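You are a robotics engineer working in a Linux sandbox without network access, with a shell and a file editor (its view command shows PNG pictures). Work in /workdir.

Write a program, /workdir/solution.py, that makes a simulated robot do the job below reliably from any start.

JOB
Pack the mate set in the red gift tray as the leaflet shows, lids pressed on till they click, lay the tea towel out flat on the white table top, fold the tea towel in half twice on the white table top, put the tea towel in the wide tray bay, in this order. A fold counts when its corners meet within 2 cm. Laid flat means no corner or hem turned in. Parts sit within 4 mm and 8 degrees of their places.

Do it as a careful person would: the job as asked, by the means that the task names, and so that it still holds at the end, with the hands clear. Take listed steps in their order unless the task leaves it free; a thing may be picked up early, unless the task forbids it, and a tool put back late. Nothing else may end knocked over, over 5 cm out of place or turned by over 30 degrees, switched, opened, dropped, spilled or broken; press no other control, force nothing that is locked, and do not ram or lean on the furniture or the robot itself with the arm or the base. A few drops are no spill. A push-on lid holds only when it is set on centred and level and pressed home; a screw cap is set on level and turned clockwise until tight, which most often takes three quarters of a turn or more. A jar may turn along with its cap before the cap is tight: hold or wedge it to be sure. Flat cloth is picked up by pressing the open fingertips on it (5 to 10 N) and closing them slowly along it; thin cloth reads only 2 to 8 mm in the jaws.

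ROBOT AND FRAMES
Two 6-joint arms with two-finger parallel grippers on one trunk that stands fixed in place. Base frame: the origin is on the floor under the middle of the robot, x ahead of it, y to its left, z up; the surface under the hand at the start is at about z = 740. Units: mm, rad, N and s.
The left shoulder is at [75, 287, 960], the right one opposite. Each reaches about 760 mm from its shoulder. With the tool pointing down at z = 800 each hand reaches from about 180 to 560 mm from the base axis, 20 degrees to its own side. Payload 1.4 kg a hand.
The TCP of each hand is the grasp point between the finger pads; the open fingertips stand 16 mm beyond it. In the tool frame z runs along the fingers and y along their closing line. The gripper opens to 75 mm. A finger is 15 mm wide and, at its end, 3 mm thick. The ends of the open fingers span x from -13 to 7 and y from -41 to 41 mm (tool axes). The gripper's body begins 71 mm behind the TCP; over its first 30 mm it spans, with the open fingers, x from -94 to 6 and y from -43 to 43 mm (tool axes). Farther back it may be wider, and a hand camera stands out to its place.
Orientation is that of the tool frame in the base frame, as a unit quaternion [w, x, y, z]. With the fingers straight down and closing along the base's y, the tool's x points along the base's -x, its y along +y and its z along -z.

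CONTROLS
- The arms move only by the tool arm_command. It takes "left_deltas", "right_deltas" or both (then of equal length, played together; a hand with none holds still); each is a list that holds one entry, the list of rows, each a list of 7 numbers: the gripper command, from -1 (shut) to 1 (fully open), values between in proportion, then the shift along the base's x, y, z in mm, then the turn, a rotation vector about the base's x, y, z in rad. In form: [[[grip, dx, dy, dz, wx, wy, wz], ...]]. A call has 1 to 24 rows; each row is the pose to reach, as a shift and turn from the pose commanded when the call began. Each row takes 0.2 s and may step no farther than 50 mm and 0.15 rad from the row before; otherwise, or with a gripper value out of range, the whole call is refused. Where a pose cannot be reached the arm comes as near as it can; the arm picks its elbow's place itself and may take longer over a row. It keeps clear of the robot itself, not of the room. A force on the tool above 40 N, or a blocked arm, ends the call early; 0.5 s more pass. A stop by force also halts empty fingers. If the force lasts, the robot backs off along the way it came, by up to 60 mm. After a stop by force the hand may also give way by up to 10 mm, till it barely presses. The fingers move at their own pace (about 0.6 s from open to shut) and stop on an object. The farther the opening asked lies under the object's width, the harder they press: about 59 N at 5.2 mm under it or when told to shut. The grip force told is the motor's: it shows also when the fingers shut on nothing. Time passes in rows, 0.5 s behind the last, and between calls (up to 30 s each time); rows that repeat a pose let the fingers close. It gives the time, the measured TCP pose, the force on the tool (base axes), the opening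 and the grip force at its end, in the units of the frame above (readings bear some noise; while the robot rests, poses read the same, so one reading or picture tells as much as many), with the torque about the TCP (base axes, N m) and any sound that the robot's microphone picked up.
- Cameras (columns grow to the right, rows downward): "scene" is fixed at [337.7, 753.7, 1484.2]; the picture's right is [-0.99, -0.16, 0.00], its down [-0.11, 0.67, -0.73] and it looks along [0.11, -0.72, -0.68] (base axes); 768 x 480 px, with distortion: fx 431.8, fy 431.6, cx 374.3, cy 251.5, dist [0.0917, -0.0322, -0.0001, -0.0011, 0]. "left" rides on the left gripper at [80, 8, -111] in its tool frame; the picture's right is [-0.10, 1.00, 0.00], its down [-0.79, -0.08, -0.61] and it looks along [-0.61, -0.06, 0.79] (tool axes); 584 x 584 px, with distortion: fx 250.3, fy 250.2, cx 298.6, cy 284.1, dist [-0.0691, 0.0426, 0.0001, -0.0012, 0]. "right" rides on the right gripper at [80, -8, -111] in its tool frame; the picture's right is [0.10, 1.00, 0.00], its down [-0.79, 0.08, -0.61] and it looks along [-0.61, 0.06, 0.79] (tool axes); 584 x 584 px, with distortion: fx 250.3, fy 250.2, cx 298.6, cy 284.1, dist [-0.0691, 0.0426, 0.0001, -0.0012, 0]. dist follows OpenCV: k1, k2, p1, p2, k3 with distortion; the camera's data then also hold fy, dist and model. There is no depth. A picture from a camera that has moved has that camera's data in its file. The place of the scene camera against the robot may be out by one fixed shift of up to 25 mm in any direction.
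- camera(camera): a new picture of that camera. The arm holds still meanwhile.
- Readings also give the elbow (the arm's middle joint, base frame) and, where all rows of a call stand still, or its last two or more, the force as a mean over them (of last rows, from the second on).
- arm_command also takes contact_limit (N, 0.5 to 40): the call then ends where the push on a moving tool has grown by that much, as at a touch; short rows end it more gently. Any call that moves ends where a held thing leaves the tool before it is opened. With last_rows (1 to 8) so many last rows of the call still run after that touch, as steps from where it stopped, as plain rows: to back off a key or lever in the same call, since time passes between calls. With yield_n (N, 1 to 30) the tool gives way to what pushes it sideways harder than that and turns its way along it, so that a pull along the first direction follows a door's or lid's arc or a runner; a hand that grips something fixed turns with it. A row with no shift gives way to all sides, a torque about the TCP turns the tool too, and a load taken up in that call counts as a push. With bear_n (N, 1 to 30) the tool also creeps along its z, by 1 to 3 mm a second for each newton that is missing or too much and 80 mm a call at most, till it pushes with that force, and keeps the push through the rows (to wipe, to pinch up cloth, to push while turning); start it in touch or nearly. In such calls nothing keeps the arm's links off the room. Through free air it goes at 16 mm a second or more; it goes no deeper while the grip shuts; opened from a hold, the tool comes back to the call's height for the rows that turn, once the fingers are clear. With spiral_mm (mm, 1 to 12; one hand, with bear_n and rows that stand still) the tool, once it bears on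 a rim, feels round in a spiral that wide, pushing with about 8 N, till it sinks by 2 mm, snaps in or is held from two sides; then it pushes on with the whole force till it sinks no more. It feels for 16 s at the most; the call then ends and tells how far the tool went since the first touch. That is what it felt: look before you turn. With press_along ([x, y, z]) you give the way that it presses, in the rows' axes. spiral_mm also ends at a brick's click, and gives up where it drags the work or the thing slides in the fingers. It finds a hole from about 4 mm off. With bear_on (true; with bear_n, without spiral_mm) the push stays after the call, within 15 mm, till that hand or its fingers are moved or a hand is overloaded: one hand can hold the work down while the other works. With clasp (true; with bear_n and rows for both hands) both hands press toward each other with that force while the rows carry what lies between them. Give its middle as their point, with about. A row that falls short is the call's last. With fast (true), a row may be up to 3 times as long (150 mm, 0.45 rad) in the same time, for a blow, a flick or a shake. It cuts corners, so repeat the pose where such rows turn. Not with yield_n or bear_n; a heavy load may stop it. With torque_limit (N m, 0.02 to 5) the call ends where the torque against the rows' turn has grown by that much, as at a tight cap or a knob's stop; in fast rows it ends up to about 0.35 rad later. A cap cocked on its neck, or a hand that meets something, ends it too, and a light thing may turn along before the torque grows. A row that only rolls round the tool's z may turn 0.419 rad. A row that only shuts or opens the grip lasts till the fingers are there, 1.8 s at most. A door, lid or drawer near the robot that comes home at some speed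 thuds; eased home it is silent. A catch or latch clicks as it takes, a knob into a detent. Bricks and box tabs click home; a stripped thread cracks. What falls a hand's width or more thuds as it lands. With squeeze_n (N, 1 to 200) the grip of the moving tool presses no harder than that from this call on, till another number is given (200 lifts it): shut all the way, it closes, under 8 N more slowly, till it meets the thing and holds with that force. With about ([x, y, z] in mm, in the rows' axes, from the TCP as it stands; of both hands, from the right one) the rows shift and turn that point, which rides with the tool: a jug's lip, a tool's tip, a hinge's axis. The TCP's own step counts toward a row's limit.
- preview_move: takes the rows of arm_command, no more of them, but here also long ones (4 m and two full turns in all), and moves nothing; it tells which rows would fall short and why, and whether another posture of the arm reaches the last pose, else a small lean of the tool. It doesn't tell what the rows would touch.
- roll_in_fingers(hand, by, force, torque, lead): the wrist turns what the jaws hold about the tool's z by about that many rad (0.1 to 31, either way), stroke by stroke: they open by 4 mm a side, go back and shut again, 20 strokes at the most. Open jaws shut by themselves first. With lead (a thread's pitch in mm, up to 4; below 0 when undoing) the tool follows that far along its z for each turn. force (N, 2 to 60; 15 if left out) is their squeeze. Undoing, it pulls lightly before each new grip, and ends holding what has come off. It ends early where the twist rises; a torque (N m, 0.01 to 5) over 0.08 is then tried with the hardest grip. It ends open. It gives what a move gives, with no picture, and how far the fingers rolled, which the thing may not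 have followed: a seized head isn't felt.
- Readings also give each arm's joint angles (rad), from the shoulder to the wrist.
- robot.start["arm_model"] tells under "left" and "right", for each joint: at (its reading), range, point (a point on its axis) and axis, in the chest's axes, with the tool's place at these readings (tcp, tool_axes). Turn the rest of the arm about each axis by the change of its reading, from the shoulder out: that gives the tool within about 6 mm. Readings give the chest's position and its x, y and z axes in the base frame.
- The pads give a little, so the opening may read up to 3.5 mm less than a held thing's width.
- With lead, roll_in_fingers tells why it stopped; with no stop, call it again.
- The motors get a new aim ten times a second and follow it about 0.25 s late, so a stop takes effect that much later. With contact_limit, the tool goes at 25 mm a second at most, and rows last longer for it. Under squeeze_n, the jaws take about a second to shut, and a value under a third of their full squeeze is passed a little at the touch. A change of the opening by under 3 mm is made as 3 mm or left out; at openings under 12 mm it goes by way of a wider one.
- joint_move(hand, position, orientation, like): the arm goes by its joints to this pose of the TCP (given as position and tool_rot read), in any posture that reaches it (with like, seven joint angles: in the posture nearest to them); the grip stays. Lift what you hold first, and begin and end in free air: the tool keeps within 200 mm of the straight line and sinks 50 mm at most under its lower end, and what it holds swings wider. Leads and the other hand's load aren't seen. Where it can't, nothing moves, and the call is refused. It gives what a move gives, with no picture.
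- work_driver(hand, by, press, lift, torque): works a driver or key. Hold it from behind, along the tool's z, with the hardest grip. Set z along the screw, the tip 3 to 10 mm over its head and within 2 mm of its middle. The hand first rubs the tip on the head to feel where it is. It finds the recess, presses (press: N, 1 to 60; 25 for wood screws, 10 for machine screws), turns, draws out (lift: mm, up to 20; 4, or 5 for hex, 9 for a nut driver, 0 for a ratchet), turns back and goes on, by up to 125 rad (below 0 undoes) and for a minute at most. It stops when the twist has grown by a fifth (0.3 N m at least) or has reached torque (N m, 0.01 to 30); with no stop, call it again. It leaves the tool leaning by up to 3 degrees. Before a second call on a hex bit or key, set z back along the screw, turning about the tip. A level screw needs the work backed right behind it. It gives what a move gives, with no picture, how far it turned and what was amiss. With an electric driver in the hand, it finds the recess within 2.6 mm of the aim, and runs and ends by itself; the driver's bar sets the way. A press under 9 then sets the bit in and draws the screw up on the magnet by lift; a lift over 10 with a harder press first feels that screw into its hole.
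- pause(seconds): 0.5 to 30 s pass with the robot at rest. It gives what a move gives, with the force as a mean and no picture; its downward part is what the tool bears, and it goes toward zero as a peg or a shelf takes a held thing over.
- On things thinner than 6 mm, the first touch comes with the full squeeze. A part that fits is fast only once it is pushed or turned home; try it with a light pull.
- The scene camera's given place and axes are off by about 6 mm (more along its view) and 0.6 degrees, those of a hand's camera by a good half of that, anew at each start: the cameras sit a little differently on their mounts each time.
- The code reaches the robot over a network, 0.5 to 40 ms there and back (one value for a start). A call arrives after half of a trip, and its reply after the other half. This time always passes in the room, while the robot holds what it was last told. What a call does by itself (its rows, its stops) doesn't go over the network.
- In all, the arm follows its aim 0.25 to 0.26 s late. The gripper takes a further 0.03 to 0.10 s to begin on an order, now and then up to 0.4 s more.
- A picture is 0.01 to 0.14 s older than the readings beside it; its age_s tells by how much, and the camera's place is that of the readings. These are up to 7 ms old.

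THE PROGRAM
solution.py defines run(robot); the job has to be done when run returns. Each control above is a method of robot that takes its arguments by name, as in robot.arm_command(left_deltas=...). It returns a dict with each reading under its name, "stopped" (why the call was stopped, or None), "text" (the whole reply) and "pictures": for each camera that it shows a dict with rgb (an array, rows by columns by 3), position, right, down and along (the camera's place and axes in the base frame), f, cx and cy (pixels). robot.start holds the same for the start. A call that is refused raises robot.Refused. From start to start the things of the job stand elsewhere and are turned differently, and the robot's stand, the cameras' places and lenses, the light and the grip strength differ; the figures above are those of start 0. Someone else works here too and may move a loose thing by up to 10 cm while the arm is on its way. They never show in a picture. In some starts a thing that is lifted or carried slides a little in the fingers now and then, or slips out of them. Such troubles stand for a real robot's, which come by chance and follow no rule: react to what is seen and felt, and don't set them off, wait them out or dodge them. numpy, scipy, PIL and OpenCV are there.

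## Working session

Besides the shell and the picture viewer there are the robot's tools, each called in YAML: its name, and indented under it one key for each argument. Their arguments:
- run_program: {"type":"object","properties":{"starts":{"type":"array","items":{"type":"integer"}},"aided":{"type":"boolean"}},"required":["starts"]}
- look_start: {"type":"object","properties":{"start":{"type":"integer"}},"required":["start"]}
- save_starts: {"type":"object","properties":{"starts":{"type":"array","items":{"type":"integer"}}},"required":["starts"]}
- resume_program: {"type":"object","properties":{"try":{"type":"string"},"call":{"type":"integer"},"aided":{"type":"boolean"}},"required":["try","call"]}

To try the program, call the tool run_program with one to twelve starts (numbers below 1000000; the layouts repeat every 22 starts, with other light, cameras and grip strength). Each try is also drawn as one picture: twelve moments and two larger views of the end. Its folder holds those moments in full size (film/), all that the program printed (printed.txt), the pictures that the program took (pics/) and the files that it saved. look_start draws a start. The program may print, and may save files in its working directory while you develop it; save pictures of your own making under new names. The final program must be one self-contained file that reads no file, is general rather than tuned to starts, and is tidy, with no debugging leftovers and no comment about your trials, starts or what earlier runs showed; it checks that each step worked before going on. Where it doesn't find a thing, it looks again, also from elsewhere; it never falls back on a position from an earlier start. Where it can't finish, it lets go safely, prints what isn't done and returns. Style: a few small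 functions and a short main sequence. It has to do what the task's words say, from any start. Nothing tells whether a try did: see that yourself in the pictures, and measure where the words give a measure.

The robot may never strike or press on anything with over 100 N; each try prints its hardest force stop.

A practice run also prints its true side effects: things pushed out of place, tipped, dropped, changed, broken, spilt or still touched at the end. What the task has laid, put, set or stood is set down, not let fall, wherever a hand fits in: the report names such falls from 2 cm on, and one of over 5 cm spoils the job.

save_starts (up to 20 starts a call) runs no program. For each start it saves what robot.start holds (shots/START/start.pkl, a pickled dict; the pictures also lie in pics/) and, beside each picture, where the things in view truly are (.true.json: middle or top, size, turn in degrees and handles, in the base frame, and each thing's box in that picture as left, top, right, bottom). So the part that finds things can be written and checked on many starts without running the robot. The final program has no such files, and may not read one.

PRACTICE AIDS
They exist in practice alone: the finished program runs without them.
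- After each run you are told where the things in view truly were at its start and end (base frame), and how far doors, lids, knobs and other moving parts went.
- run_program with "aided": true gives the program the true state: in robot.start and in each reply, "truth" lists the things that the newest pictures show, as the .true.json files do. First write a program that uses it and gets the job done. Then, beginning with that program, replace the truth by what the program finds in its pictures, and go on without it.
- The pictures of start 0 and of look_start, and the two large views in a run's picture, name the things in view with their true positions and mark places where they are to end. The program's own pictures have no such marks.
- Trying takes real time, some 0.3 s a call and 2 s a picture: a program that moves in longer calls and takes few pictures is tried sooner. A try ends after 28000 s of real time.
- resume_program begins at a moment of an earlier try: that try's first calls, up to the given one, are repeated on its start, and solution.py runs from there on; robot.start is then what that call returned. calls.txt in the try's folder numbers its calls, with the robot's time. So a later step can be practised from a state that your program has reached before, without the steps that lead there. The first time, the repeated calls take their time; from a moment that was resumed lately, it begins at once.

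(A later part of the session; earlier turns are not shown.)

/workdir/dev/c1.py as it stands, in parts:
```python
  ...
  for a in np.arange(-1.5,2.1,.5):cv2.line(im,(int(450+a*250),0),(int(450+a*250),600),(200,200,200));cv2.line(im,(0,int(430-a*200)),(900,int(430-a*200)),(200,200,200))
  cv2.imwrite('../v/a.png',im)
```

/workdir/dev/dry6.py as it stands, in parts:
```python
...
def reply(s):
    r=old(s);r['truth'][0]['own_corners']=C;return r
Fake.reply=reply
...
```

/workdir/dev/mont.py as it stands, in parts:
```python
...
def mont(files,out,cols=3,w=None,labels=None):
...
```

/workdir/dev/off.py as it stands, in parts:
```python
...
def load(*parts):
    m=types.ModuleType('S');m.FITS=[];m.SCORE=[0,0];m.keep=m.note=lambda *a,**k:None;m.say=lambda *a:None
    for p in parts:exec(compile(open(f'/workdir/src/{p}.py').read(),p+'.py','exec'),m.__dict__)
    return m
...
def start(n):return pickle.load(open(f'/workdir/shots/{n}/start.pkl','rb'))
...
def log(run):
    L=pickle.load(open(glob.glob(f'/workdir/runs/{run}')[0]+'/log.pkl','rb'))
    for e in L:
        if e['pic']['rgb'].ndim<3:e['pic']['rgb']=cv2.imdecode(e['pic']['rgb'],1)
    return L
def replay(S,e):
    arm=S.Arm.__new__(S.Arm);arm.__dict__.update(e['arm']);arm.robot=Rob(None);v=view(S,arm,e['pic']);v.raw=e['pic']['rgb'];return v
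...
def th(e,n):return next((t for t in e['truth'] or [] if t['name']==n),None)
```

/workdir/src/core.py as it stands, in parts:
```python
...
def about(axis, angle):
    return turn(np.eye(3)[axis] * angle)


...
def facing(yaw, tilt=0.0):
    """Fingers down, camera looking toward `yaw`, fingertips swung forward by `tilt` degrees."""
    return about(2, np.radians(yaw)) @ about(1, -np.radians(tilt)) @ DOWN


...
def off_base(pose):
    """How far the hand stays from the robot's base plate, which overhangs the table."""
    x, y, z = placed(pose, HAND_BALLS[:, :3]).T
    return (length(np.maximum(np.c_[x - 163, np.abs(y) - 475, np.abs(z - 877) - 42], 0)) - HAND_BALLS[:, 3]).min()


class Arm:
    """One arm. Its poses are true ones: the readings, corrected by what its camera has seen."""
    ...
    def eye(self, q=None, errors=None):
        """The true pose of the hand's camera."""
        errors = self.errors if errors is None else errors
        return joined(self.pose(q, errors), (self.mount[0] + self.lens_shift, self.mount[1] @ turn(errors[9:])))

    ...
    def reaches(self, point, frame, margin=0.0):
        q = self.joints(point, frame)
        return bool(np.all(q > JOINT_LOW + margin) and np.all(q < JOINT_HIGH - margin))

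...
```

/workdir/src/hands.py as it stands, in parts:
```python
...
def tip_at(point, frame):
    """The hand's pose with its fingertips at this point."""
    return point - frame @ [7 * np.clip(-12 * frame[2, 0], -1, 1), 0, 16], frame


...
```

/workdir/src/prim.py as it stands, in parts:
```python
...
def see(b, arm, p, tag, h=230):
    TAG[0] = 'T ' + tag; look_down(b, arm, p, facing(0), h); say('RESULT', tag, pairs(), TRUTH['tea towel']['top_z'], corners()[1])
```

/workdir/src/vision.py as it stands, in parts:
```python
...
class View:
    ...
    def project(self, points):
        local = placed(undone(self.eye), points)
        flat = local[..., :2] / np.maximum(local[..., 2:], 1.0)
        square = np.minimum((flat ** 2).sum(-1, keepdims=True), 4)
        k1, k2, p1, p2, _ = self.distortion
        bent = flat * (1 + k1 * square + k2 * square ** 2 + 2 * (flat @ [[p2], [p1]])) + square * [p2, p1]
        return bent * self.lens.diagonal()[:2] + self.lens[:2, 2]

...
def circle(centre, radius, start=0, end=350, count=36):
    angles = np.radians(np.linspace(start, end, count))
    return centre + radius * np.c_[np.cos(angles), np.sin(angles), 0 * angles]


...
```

View /workdir/v/a.png

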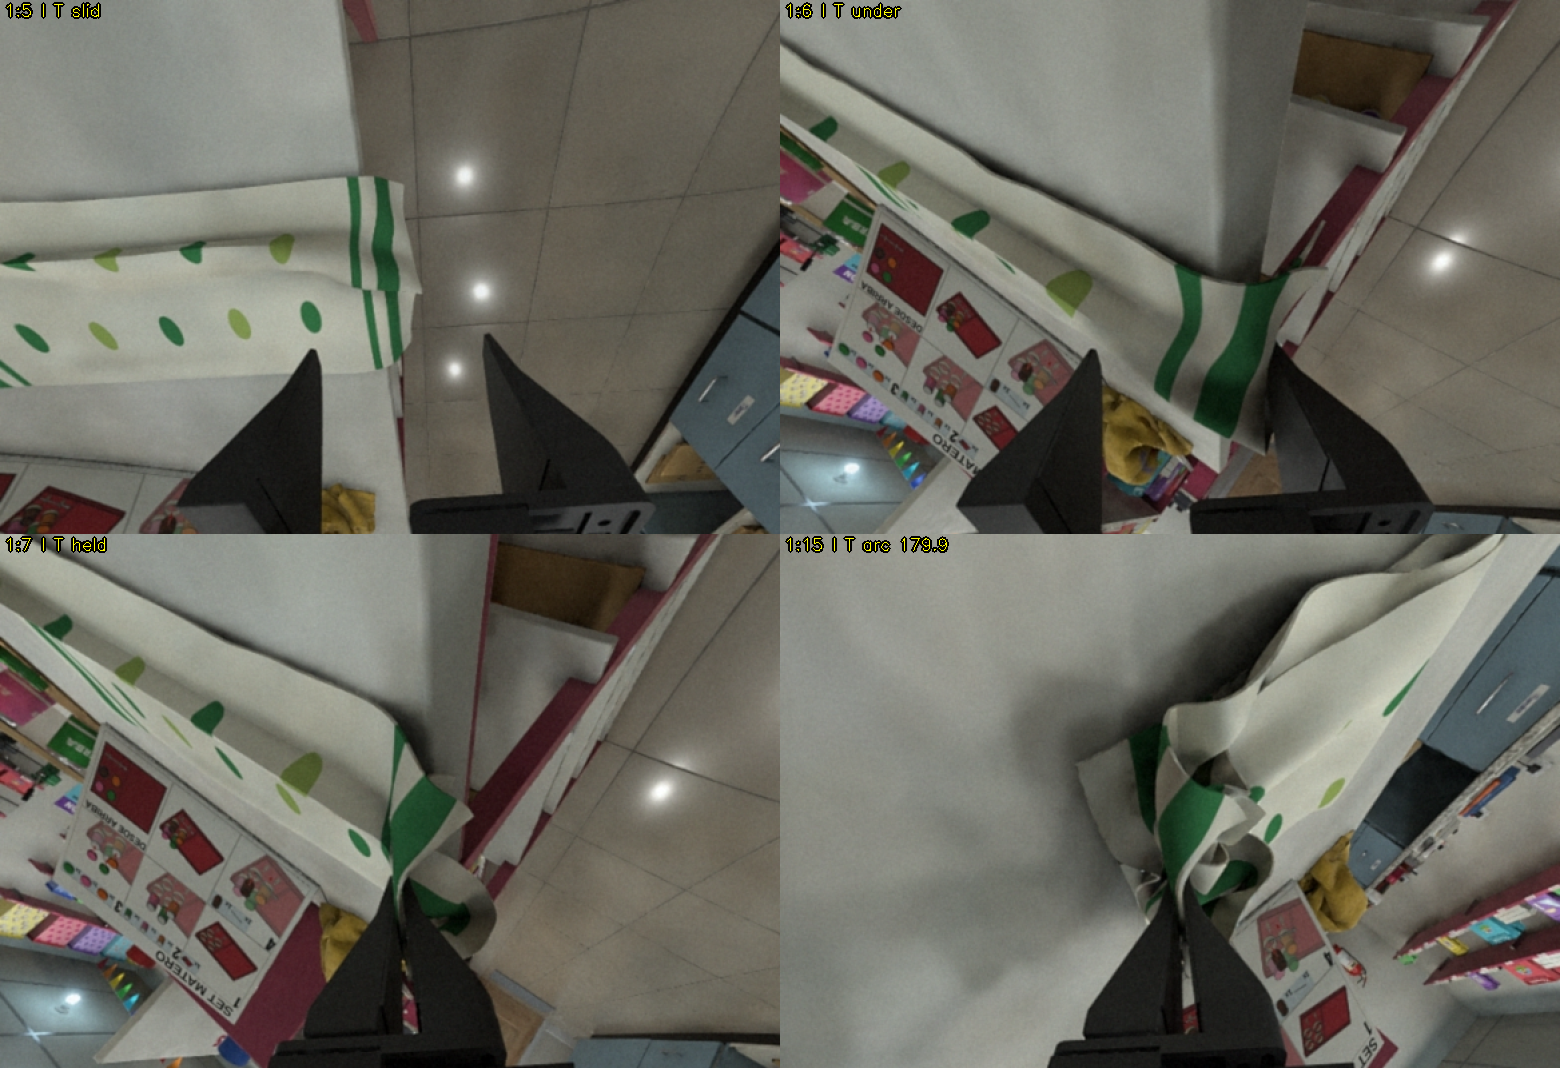

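```bash
cd /workdir/dev; cat > e3.py <<'E'
from c1 import *
S=load('core','vision','tray','towel')
ims=[];labs=[]
for run,idx in(('046_start1',(0,5,6)),('039_start1',(23,24,40))):
    L=log(run)
    for i in idx:
        v=replay(S,L[i]);im=v.raw.copy()
        for y,c in((566,(255,0,0)),(580,(0,0,255))):
          for x in range(150,560,20):
            p=v.project(np.array([x,y,740.]));cv2.circle(im,tuple(np.int32(p)),1,c,-1)
        for c in th(L[i],'tea towel')['own_corners']:cv2.circle(im,tuple(np.int32(v.project(np.array(c)+[-.9,1.2,0]))),2,(255,0,255),-1)
        ims.append(np.ascontiguousarray(im[:400,:,::-1]));labs.append(f'{i} {v.eye[0].round()}')
mont(ims,'../v/a.png',3,584,labs)
E
python3 e3.py
```

```text
(no output)
```

View /workdir/v/a.png

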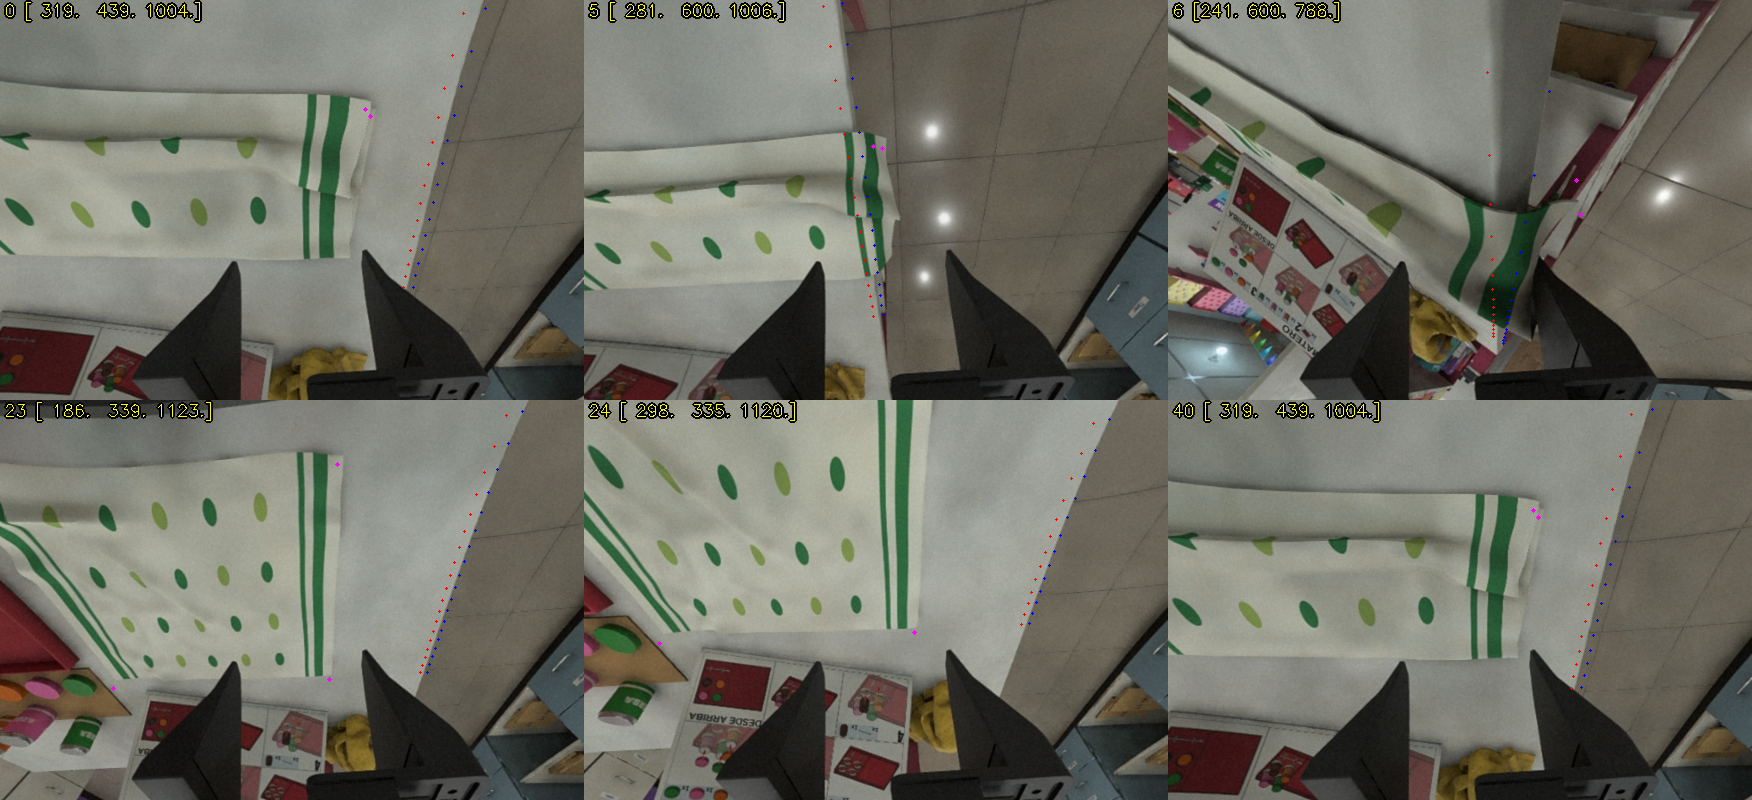

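```bash
cd /workdir/dev; cat > r3.py <<'E'
from c1 import *
S=load('core','vision','tray','towel','hands')
import pickle
class Rb: start=pickle.load(open('/workdir/shots/0/start.pkl','rb'))
L=S.Arm(Rb,'left');R=S.Arm(Rb,'right');np=S.np
def slant(lean,tilt,yaw=0):return S.about(2,np.radians(yaw))@S.about(0,-np.radians(lean))@S.facing(0,tilt)
def rng(A,p,f,ts=range(-30,100,5)):
    ok=[t for t in ts if A.reaches(*(q:=S.tip_at(np.array(p,float),f(t))),0.04) and S.off_base(q)>0];return (ok[0],ok[-1]) if ok else None
if __name__=='__main__':
  for lean in(25,30,35):
    for y in(527,578,628):print(lean,y,[(x,rng(L,[x,y,756],lambda t:slant(lean,t))) for x in(250,300,350,400,450)])
  for A,ys in((L,(370,400,450)),(R,(-30,0,50))):
    for y in ys:
        print(A.name,y,[(x,z,rng(A,[x,y,740+z],lambda t:S.facing(0,t))) for x,z in((540,0),(490,375),(380,300),(295,240),(300,170),(330,135),(375,85),(438,12))])
        print('   lean',[(x,z,rng(A,[x,y,740+z],lambda t:slant(35*A.side,t))) for x,z in((300,170),(330,135),(375,85))])
E
python3 r3.py
```

```text
25 527 [(250, (-25, 75)), (300, (-15, 80)), (350, (-10, 75)), (400, (0, 75)), (450, (10, 75))]
25 578 [(250, (-15, 75)), (300, (-5, 80)), (350, (0, 80)), (400, (10, 80)), (450, (20, 80))]
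25 628 [(250, (0, 75)), (300, (10, 75)), (350, (15, 85)), (400, (25, 85)), (450, (35, 85))]
30 527 [(250, (-20, 75)), (300, (-10, 80)), (350, (-5, 75)), (400, (5, 75)), (450, (15, 75))]
30 578 [(250, (-5, 75)), (300, (0, 75)), (350, (10, 80)), (400, (15, 80)), (450, (25, 80))]
30 628 [(250, (10, 75)), (300, (20, 75)), (350, (25, 85)), (400, (30, 85)), (450, (40, 85))]
35 527 [(250, (-10, 75)), (300, (-5, 75)), (350, (5, 80)), (400, (10, 75)), (450, (20, 75))]
35 578 [(250, (5, 75)), (300, (10, 75)), (350, (15, 80)), (400, (20, 80)), (450, (30, 80))]
35 628 [(250, (25, 75)), (300, (25, 75)), (350, (30, 85)), (400, (35, 85)), (450, (45, 85))]
left 370 [(540, 0, (5, 70)), (490, 375, (35, 95)), (380, 300, (15, 80)), (295, 240, (0, 65)), (300, 170, (-15, 45)), (330, 135, (-20, 35)), (375, 85, (-20, 45)), (438, 12, (-20, 60))]
   lean [(300, 170, (0, 40)), (330, 135, (-5, 35)), (375, 85, (-10, 55))]
left 400 [(540, 0, (5, 70)), (490, 375, (40, 95)), (380, 300, (20, 85)), (295, 240, (0, 70)), (300, 170, (-15, 45)), (330, 135, (-20, 35)), (375, 85, (-20, 50)), (438, 12, (-20, 65))]
   lean [(300, 170, (5, 40)), (330, 135, (0, 35)), (375, 85, (-5, 60))]
left 450 [(540, 0, (10, 75)), (490, 375, (40, 95)), (380, 300, (20, 90)), (295, 240, (0, 70)), (300, 170, (-15, 45)), (330, 135, (-20, 35)), (375, 85, (-20, 55)), (438, 12, (-15, 65))]
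   lean [(300, 170, (15, 40)), (330, 135, (5, 35)), (375, 85, (0, 70))]
right -30 [(540, 0, (20, 80)), (490, 375, (55, 95)), (380, 300, (30, 95)), (295, 240, (10, 70)), (300, 170, (-10, 45)), (330, 135, (-10, 35)), (375, 85, (-10, 80)), (438, 12, (-5, 75))]
   lean [(300, 170, (-30, 40)), (330, 135, (-30, 35)), (375, 85, (-25, 70))]
right 0 [(540, 0, (25, 85)), (490, 375, (55, 95)), (380, 300, (30, 95)), (295, 240, (10, 70)), (300, 170, (-5, 45)), (330, 135, (-10, 35)), (375, 85, (-10, 85)), (438, 12, (0, 80))]
   lean [(300, 170, (-30, 40)), (330, 135, (-30, 35)), (375, 85, (-25, 75))]
right 50 [(540, 0, (35, 90)), (490, 375, (65, 95)), (380, 300, (40, 95)), (295, 240, (20, 70)), (300, 170, (0, 45)), (330, 135, (-5, 35)), (375, 85, (0, 85)), (438, 12, (10, 85))]
   lean [(300, 170, (-30, 40)), (330, 135, (-30, 35)), (375, 85, (-25, 80))]
```

```bash
cd /workdir; ls; wc -l src/*.py; cat src/core.py
```

```text
build.py
dev
pics
runs
shots
solution.py
src
start0
v
   288 src/core.py
    56 src/debug.py
    29 src/exp.py
   124 src/fold.py
    74 src/fold_v2.py
   145 src/fold_v3.py
   153 src/fold_v4.py
   152 src/fold_v5.py
   386 src/hands.py
   210 src/hands_old.py
   309 src/hands_v2.py
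   380 src/hands_v3.py
   378 src/hands_v4.py
   370 src/hands_v5.py
   318 src/pack.py
   130 src/parts.py
    47 src/prim.py
    16 src/state.py
   126 src/towel.py
    89 src/towel_v2.py
   127 src/tray.py
   138 src/vision.py
    52 src/x1.py
    67 src/x10.py
    45 src/x11.py
    24 src/x12.py
    39 src/x13.py
    23 src/x14.py
    28 src/x15.py
     6 src/x16.py
     8 src/x17.py
     6 src/x18.py
     4 src/x19.py
    70 src/x2.py
     4 src/x20.py
     8 src/x21.py
    27 src/x22.py
    35 src/x23.py
    24 src/x24.py
    27 src/x25.py
    37 src/x26.py
    18 src/x3.py
    14 src/x4.py
    67 src/x5.py
    65 src/x6.py
    43 src/x7.py
    46 src/x8.py
    29 src/x9.py
  4861 total
"""Packs the mate set in the gift tray, then spreads, folds and packs the tea towel."""
from itertools import product

import cv2
import numpy as np
from scipy.cluster.hierarchy import fclusterdata
from scipy.interpolate import CubicSpline
from scipy.ndimage import map_coordinates
from scipy.optimize import least_squares
from scipy.spatial.distance import cdist, pdist
from scipy.spatial.transform import Rotation

TABLE = 740.0
UP = np.array([0.0, 0.0, 1.0])
DOWN = np.diag([-1.0, 1.0, -1.0])


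class Trouble(Exception):
    """A step could not be done."""


# ---------------------------------------------------------------- geometry

def turn(rotvec):
    return cv2.Rodrigues(np.asarray(rotvec, float))[0]


def turn_vector(matrix):
    return Rotation.from_matrix(matrix).as_rotvec()


def about(axis, angle):
    return turn(np.eye(3)[axis] * angle)


def unit(v):
    v = np.asarray(v, float)
    return v / (np.linalg.norm(v, axis=-1, keepdims=True) + 1e-9)


def length(v):
    return np.linalg.norm(v, axis=-1)


def at(point, z):
    return np.array([point[0], point[1], z], float)


def heading(v):
    return np.degrees(np.arctan2(v[1], v[0]))


def toward(degrees):
    return np.array([np.cos(np.radians(degrees)), np.sin(np.radians(degrees)), 0.0])


def wrap(degrees, period=360):
    return (degrees + period / 2) % period - period / 2


def placed(pose, points):
    """Points of a thing's own frame, for the thing at this pose. A pose is a point and a frame."""
    return pose[0] + np.asarray(points, float) @ pose[1].T


def joined(first, second):
    return placed(first, second[0]), first[1] @ second[1]


def undone(pose):
    return -pose[0] @ pose[1], pose[1].T


def camera_pose(picture):
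    left, _, right = np.linalg.svd(np.transpose([picture["right"], picture["down"], picture["along"]]))
    return np.array(picture["position"], float), left @ right


def facing(yaw, tilt=0.0):
    """Fingers down, camera looking toward `yaw`, fingertips swung forward by `tilt` degrees."""
    return about(2, np.radians(yaw)) @ about(1, -np.radians(tilt)) @ DOWN


# ---------------------------------------------------------------- arms

JOINT_LOW = np.array([-2.4, -1.35, 0.62, -1.45, -1.4, -1.96])
JOINT_HIGH = np.array([2.4, 1.95, 2.75, 1.45, 1.4, 1.96])
STIFFNESS = np.array([50.0, 75, 80, 10, 5, 5]) * 1000  # N mm per rad
LEANS = sorted(product(range(-48, 100, 3), range(-30, 31, 10), range(-90, 91, 15)), key=lambda angles: np.abs(angles) @ [1, 1.4, 2.5])
HAND_BALLS = np.array([(x, side * y, z, radius) for side in (1, -1) for x, y, z, radius in (
    (4, 35, 12, 4), (-4, 35, 12, 4), (2, 37, -3, 4), (-14, 37, -3, 4), (0, 40, -22, 7), (-26, 40, -22, 7),
    (-4, 46, -42, 10), (-38, 46, -42, 10), (-10, 30, -84, 17), (-45, 30, -84, 17), (-80, 30, -84, 17),
    (-20, 50, -115, 25), (-70, 50, -115, 25), (80, 14, -120, 28), (35, 0, -125, 25), (60, 0, -70, 6), (42, 0, -35, 6))])


def forward(q):
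    """Pose of the TCP, from the foot of the arm, at the joint angles q."""
    frame = about(2, q[0])
    point = frame @ [20, 0, 0]
    for angle, link in ((q[1], [0, 0, 264]), (q[2] - np.pi / 2, [245, 0, 60]), (q[3] - np.pi / 2, [0, 0, -74])):
        frame = frame @ about(1, angle)
        point = point + frame @ link
    frame = frame @ about(0, q[4]) @ about(2, -q[5])
    return point + frame @ [-44, 0, -166], frame @ DOWN


def inverse(point, frame):
    """Joint angles for a pose of the TCP; beyond its reach the arm is taken as stretched."""
    wrist = point - frame @ [44, 0, 166]
    swing = np.arctan2(wrist[1], wrist[0])
    local = about(2, -swing) @ frame
    pitch = np.arctan2(local[0, 2], -local[2, 2])
    out = np.hypot(wrist[0], wrist[1]) - 20 - 74 * np.sin(pitch)
    up = wrist[2] + 74 * np.cos(pitch)
    upper, fore = 264, np.hypot(245, 60)
    bend = np.arccos(np.clip((out ** 2 + up ** 2 - upper ** 2 - fore ** 2) / (2 * upper * fore), -1, 1))
    shoulder = np.arctan2(out, up) - np.arctan2(fore * np.sin(bend), upper + fore * np.cos(bend))
    elbow = bend + np.arctan2(60, 245)
    return np.array([swing, shoulder, elbow, np.pi - pitch - shoulder - elbow,
                     np.arcsin(np.clip(local[1, 2], -1, 1)), np.arctan2(local[1, 0], local[1, 1])])


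def friction(q):
    """How far each joint stays behind its command."""
    return np.radians([0.22, max(0.52, 0.0018 * (length(forward(q)[0][:2]) - 40)), 0.48, 0.43, 0.33, 0.33])


def give(q):
    """How far each joint gives way to a push of 1 N from below."""
    return np.array([forward(q + step)[0][2] - forward(q)[0][2] for step in np.eye(6) * 0.001]) * 1000 / STIFFNESS


def off_base(pose):
    """How far the hand stays from the robot's base plate, which overhangs the table."""
    x, y, z = placed(pose, HAND_BALLS[:, :3]).T
    return (length(np.maximum(np.c_[x - 163, np.abs(y) - 475, np.abs(z - 877) - 42], 0)) - HAND_BALLS[:, 3]).min()


class Arm:
    """One arm. Its poses are true ones: the readings, corrected by what its camera has seen."""

    def __init__(self, robot, name):
        self.robot, self.name = robot, name
        self.side = 1 if name == "left" else -1
        self.foot = np.array([60.0, 300.0 * self.side, 960.0])
        self.errors = np.zeros(12)  # joint offsets, shift of the foot, turn of the camera
        self.lens_shift = np.zeros(3)
        self.white = np.full(3, 190.0)
        self.lag = self.lead = self.strain = np.zeros(6)
        self.read(robot.start)
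        self.gap = self.opening
        self.mount = joined(undone(self.pose()), camera_pose(robot.start["pictures"][name]))

    def read(self, reply):
        w, x, y, z = reply[self.name + "_tool_rot"]
        self.q = inverse(reply[self.name + "_position"] - self.foot, Rotation.from_quat([x, y, z, w]).as_matrix())
        self.opening, self.grip = reply[self.name + "_opening"], reply[self.name + "_grasp_force"]
        self.force = np.array(reply[self.name + "_wrist_force"], float)

    def pose(self, q=None, errors=None):
        errors = self.errors if errors is None else errors
        point, frame = forward((self.q if q is None else q) + errors[:6])
        return point + self.foot + errors[6:9], frame

    def eye(self, q=None, errors=None):
        """The true pose of the hand's camera."""
        errors = self.errors if errors is None else errors
        return joined(self.pose(q, errors), (self.mount[0] + self.lens_shift, self.mount[1] @ turn(errors[9:])))

    @property
    def point(self):
        return self.pose()[0]

    @property
    def frame(self):
        return self.pose()[1]

    def joints(self, point, frame):
        return inverse(point - self.foot - self.errors[6:9], frame) - self.errors[:6]

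    def reaches(self, point, frame, margin=0.0):
        q = self.joints(point, frame)
        return bool(np.all(q > JOINT_LOW + margin) and np.all(q < JOINT_HIGH - margin))

    def bearing(self, point):
        return heading(np.asarray(point)[:2] - self.foot[:2])

    def leaned(self, point, frame):
        """The frame, swung outward, sideways or round just far enough for the arm to reach the point."""
        axes = np.radians([toward(self.bearing(point) - 90), toward(self.bearing(point))])
        for least, (*lean, spin) in product((0, -15), LEANS):
            swung = turn(lean @ axes) @ about(2, np.radians(spin)) @ frame
            if self.reaches(point, swung) and off_base((point, swung)) > least:
                return swung
        raise Trouble(f"the {self.name} hand cannot reach {np.round(point)}")

    def commands(self, poses, pushes):
        """Joint angles to command for these true poses and downward pushes, each joint led by its friction."""
        q, lag, result = self.q + self.strain, self.lag - self.strain, []
        for pose, push in zip(poses, pushes):
            goal = self.joints(*pose)
            self.strain = -push * give(goal) if push else np.zeros(6)
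            lag = np.clip(lag + 8 * (goal + self.strain - q), -friction(goal), friction(goal))
            q = goal + self.strain
            result.append(q + lag)
        self.lead = lag
        return result

    def follow(self, reply, command, touching):
        """Takes in a reply and keeps track of how far the command leads each joint."""
        self.read(reply)
        self.lag, band = command - self.q, friction(self.q)
        if reply["stopped"] or not touching:
            self.lag = np.where(np.abs(self.lead) > 0.95 * band, self.lead, np.clip(self.lag, -band, band))
            self.strain = np.zeros(6)


def between(start, end, share):
    """The pose that lies this share of the way from one pose to another."""
    return (start[0] + (end[0] - start[0]) * share,
            turn(turn_vector(end[1] @ start[1].T) * share) @ start[1])


def in_rows(paths, step):
    """Cuts paths of equally many poses into rows that are no longer than `step`."""
    here = {arm: arm.pose() for arm in paths}
    rows = {arm: [] for arm in paths}
    for index in range(len(next(iter(paths.values())))):
        count = max(max(length(path[index][0] - here[arm][0]) / step,
                        length(turn_vector(path[index][1] @ here[arm][1].T)) / 0.1) for arm, path in paths.items())
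        count = max(1, int(np.ceil(count)))
        for arm, path in paths.items():
            for k in range(1, count + 1):
                point, frame = between(here[arm], path[index], k / count)
                rows[arm].append((point, frame if arm.reaches(point, frame, -0.05) else arm.leaned(point, frame)))
            here[arm] = path[index]
    return rows


def play(rows, gaps=None, pushes=None, **options):
    """Sends rows of true poses, optionally with finger gaps and downward pushes, in as many calls as it takes."""
    count = len(next(iter(rows.values())))
    touching, pushes = pushes is not None, np.zeros(count) + (0 if pushes is None else pushes)
    for first in range(0, count, 24):
        deltas, last = {}, {}
        for arm, poses in rows.items():
            origin = previous = forward(arm.q + arm.lag)
            deltas[arm.name + "_deltas"] = [lines := []]
            for k, command in enumerate(arm.commands(poses[first:first + 24], pushes[first:])):
                pose = forward(command)
                size = max(length(pose[0] - previous[0]) / 49, length(turn_vector(pose[1] @ previous[1].T)) / 0.145)
                previous = pose = between(previous, pose, 1 / max(size / (3 if options.get("fast") else 1), 1))
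                arm.gap = gaps[arm][first + k] if gaps and arm in gaps else arm.gap
                lines.append([float(v) for v in (np.clip(arm.gap / 37.5 - 1, -1, 1), *(pose[0] - origin[0]),
                                                 *turn_vector(pose[1] @ origin[1].T))])
            last[arm] = inverse(*previous)
        reply = arm.robot.arm_command(**deltas, **options)
        for arm in rows:
            arm.follow(reply, last[arm], touching)
        note(reply, rows, first, options)  #D
        if reply["stopped"]:
            break
    return reply


def travel(paths, step=35.0, within=8.0, **options):
    """Moves one or both hands along their paths, and makes up for a miss at the end."""
    for _ in range(4):
        reply = play({arm: rows + rows[-1:] for arm, rows in in_rows(paths, step).items()}, **options)
        paths = {arm: path[-1:] for arm, path in paths.items()}
        if reply["stopped"] or all(length(arm.point - path[0][0]) < within for arm, path in paths.items()):
            break
    return reply


def move(arm, point, frame=None, **options):
    return travel({arm: [(np.asarray(point, float), arm.frame if frame is None else frame)]}, **options)


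def fingers(gaps, rows=3, **options):
    """Takes the fingers of one or both hands to these gaps while the hands hold still."""
    return play({arm: [arm.pose()] * (rows + 1) for arm in gaps},
                {arm: [*np.linspace(arm.gap, gap, rows + 1)[1:], gap] for arm, gap in gaps.items()}, **options)


def ease(*arms):
    """Takes the push off hands that press on something."""
    return play({arm: [arm.pose()] * 4 for arm in arms}, pushes=0)
```

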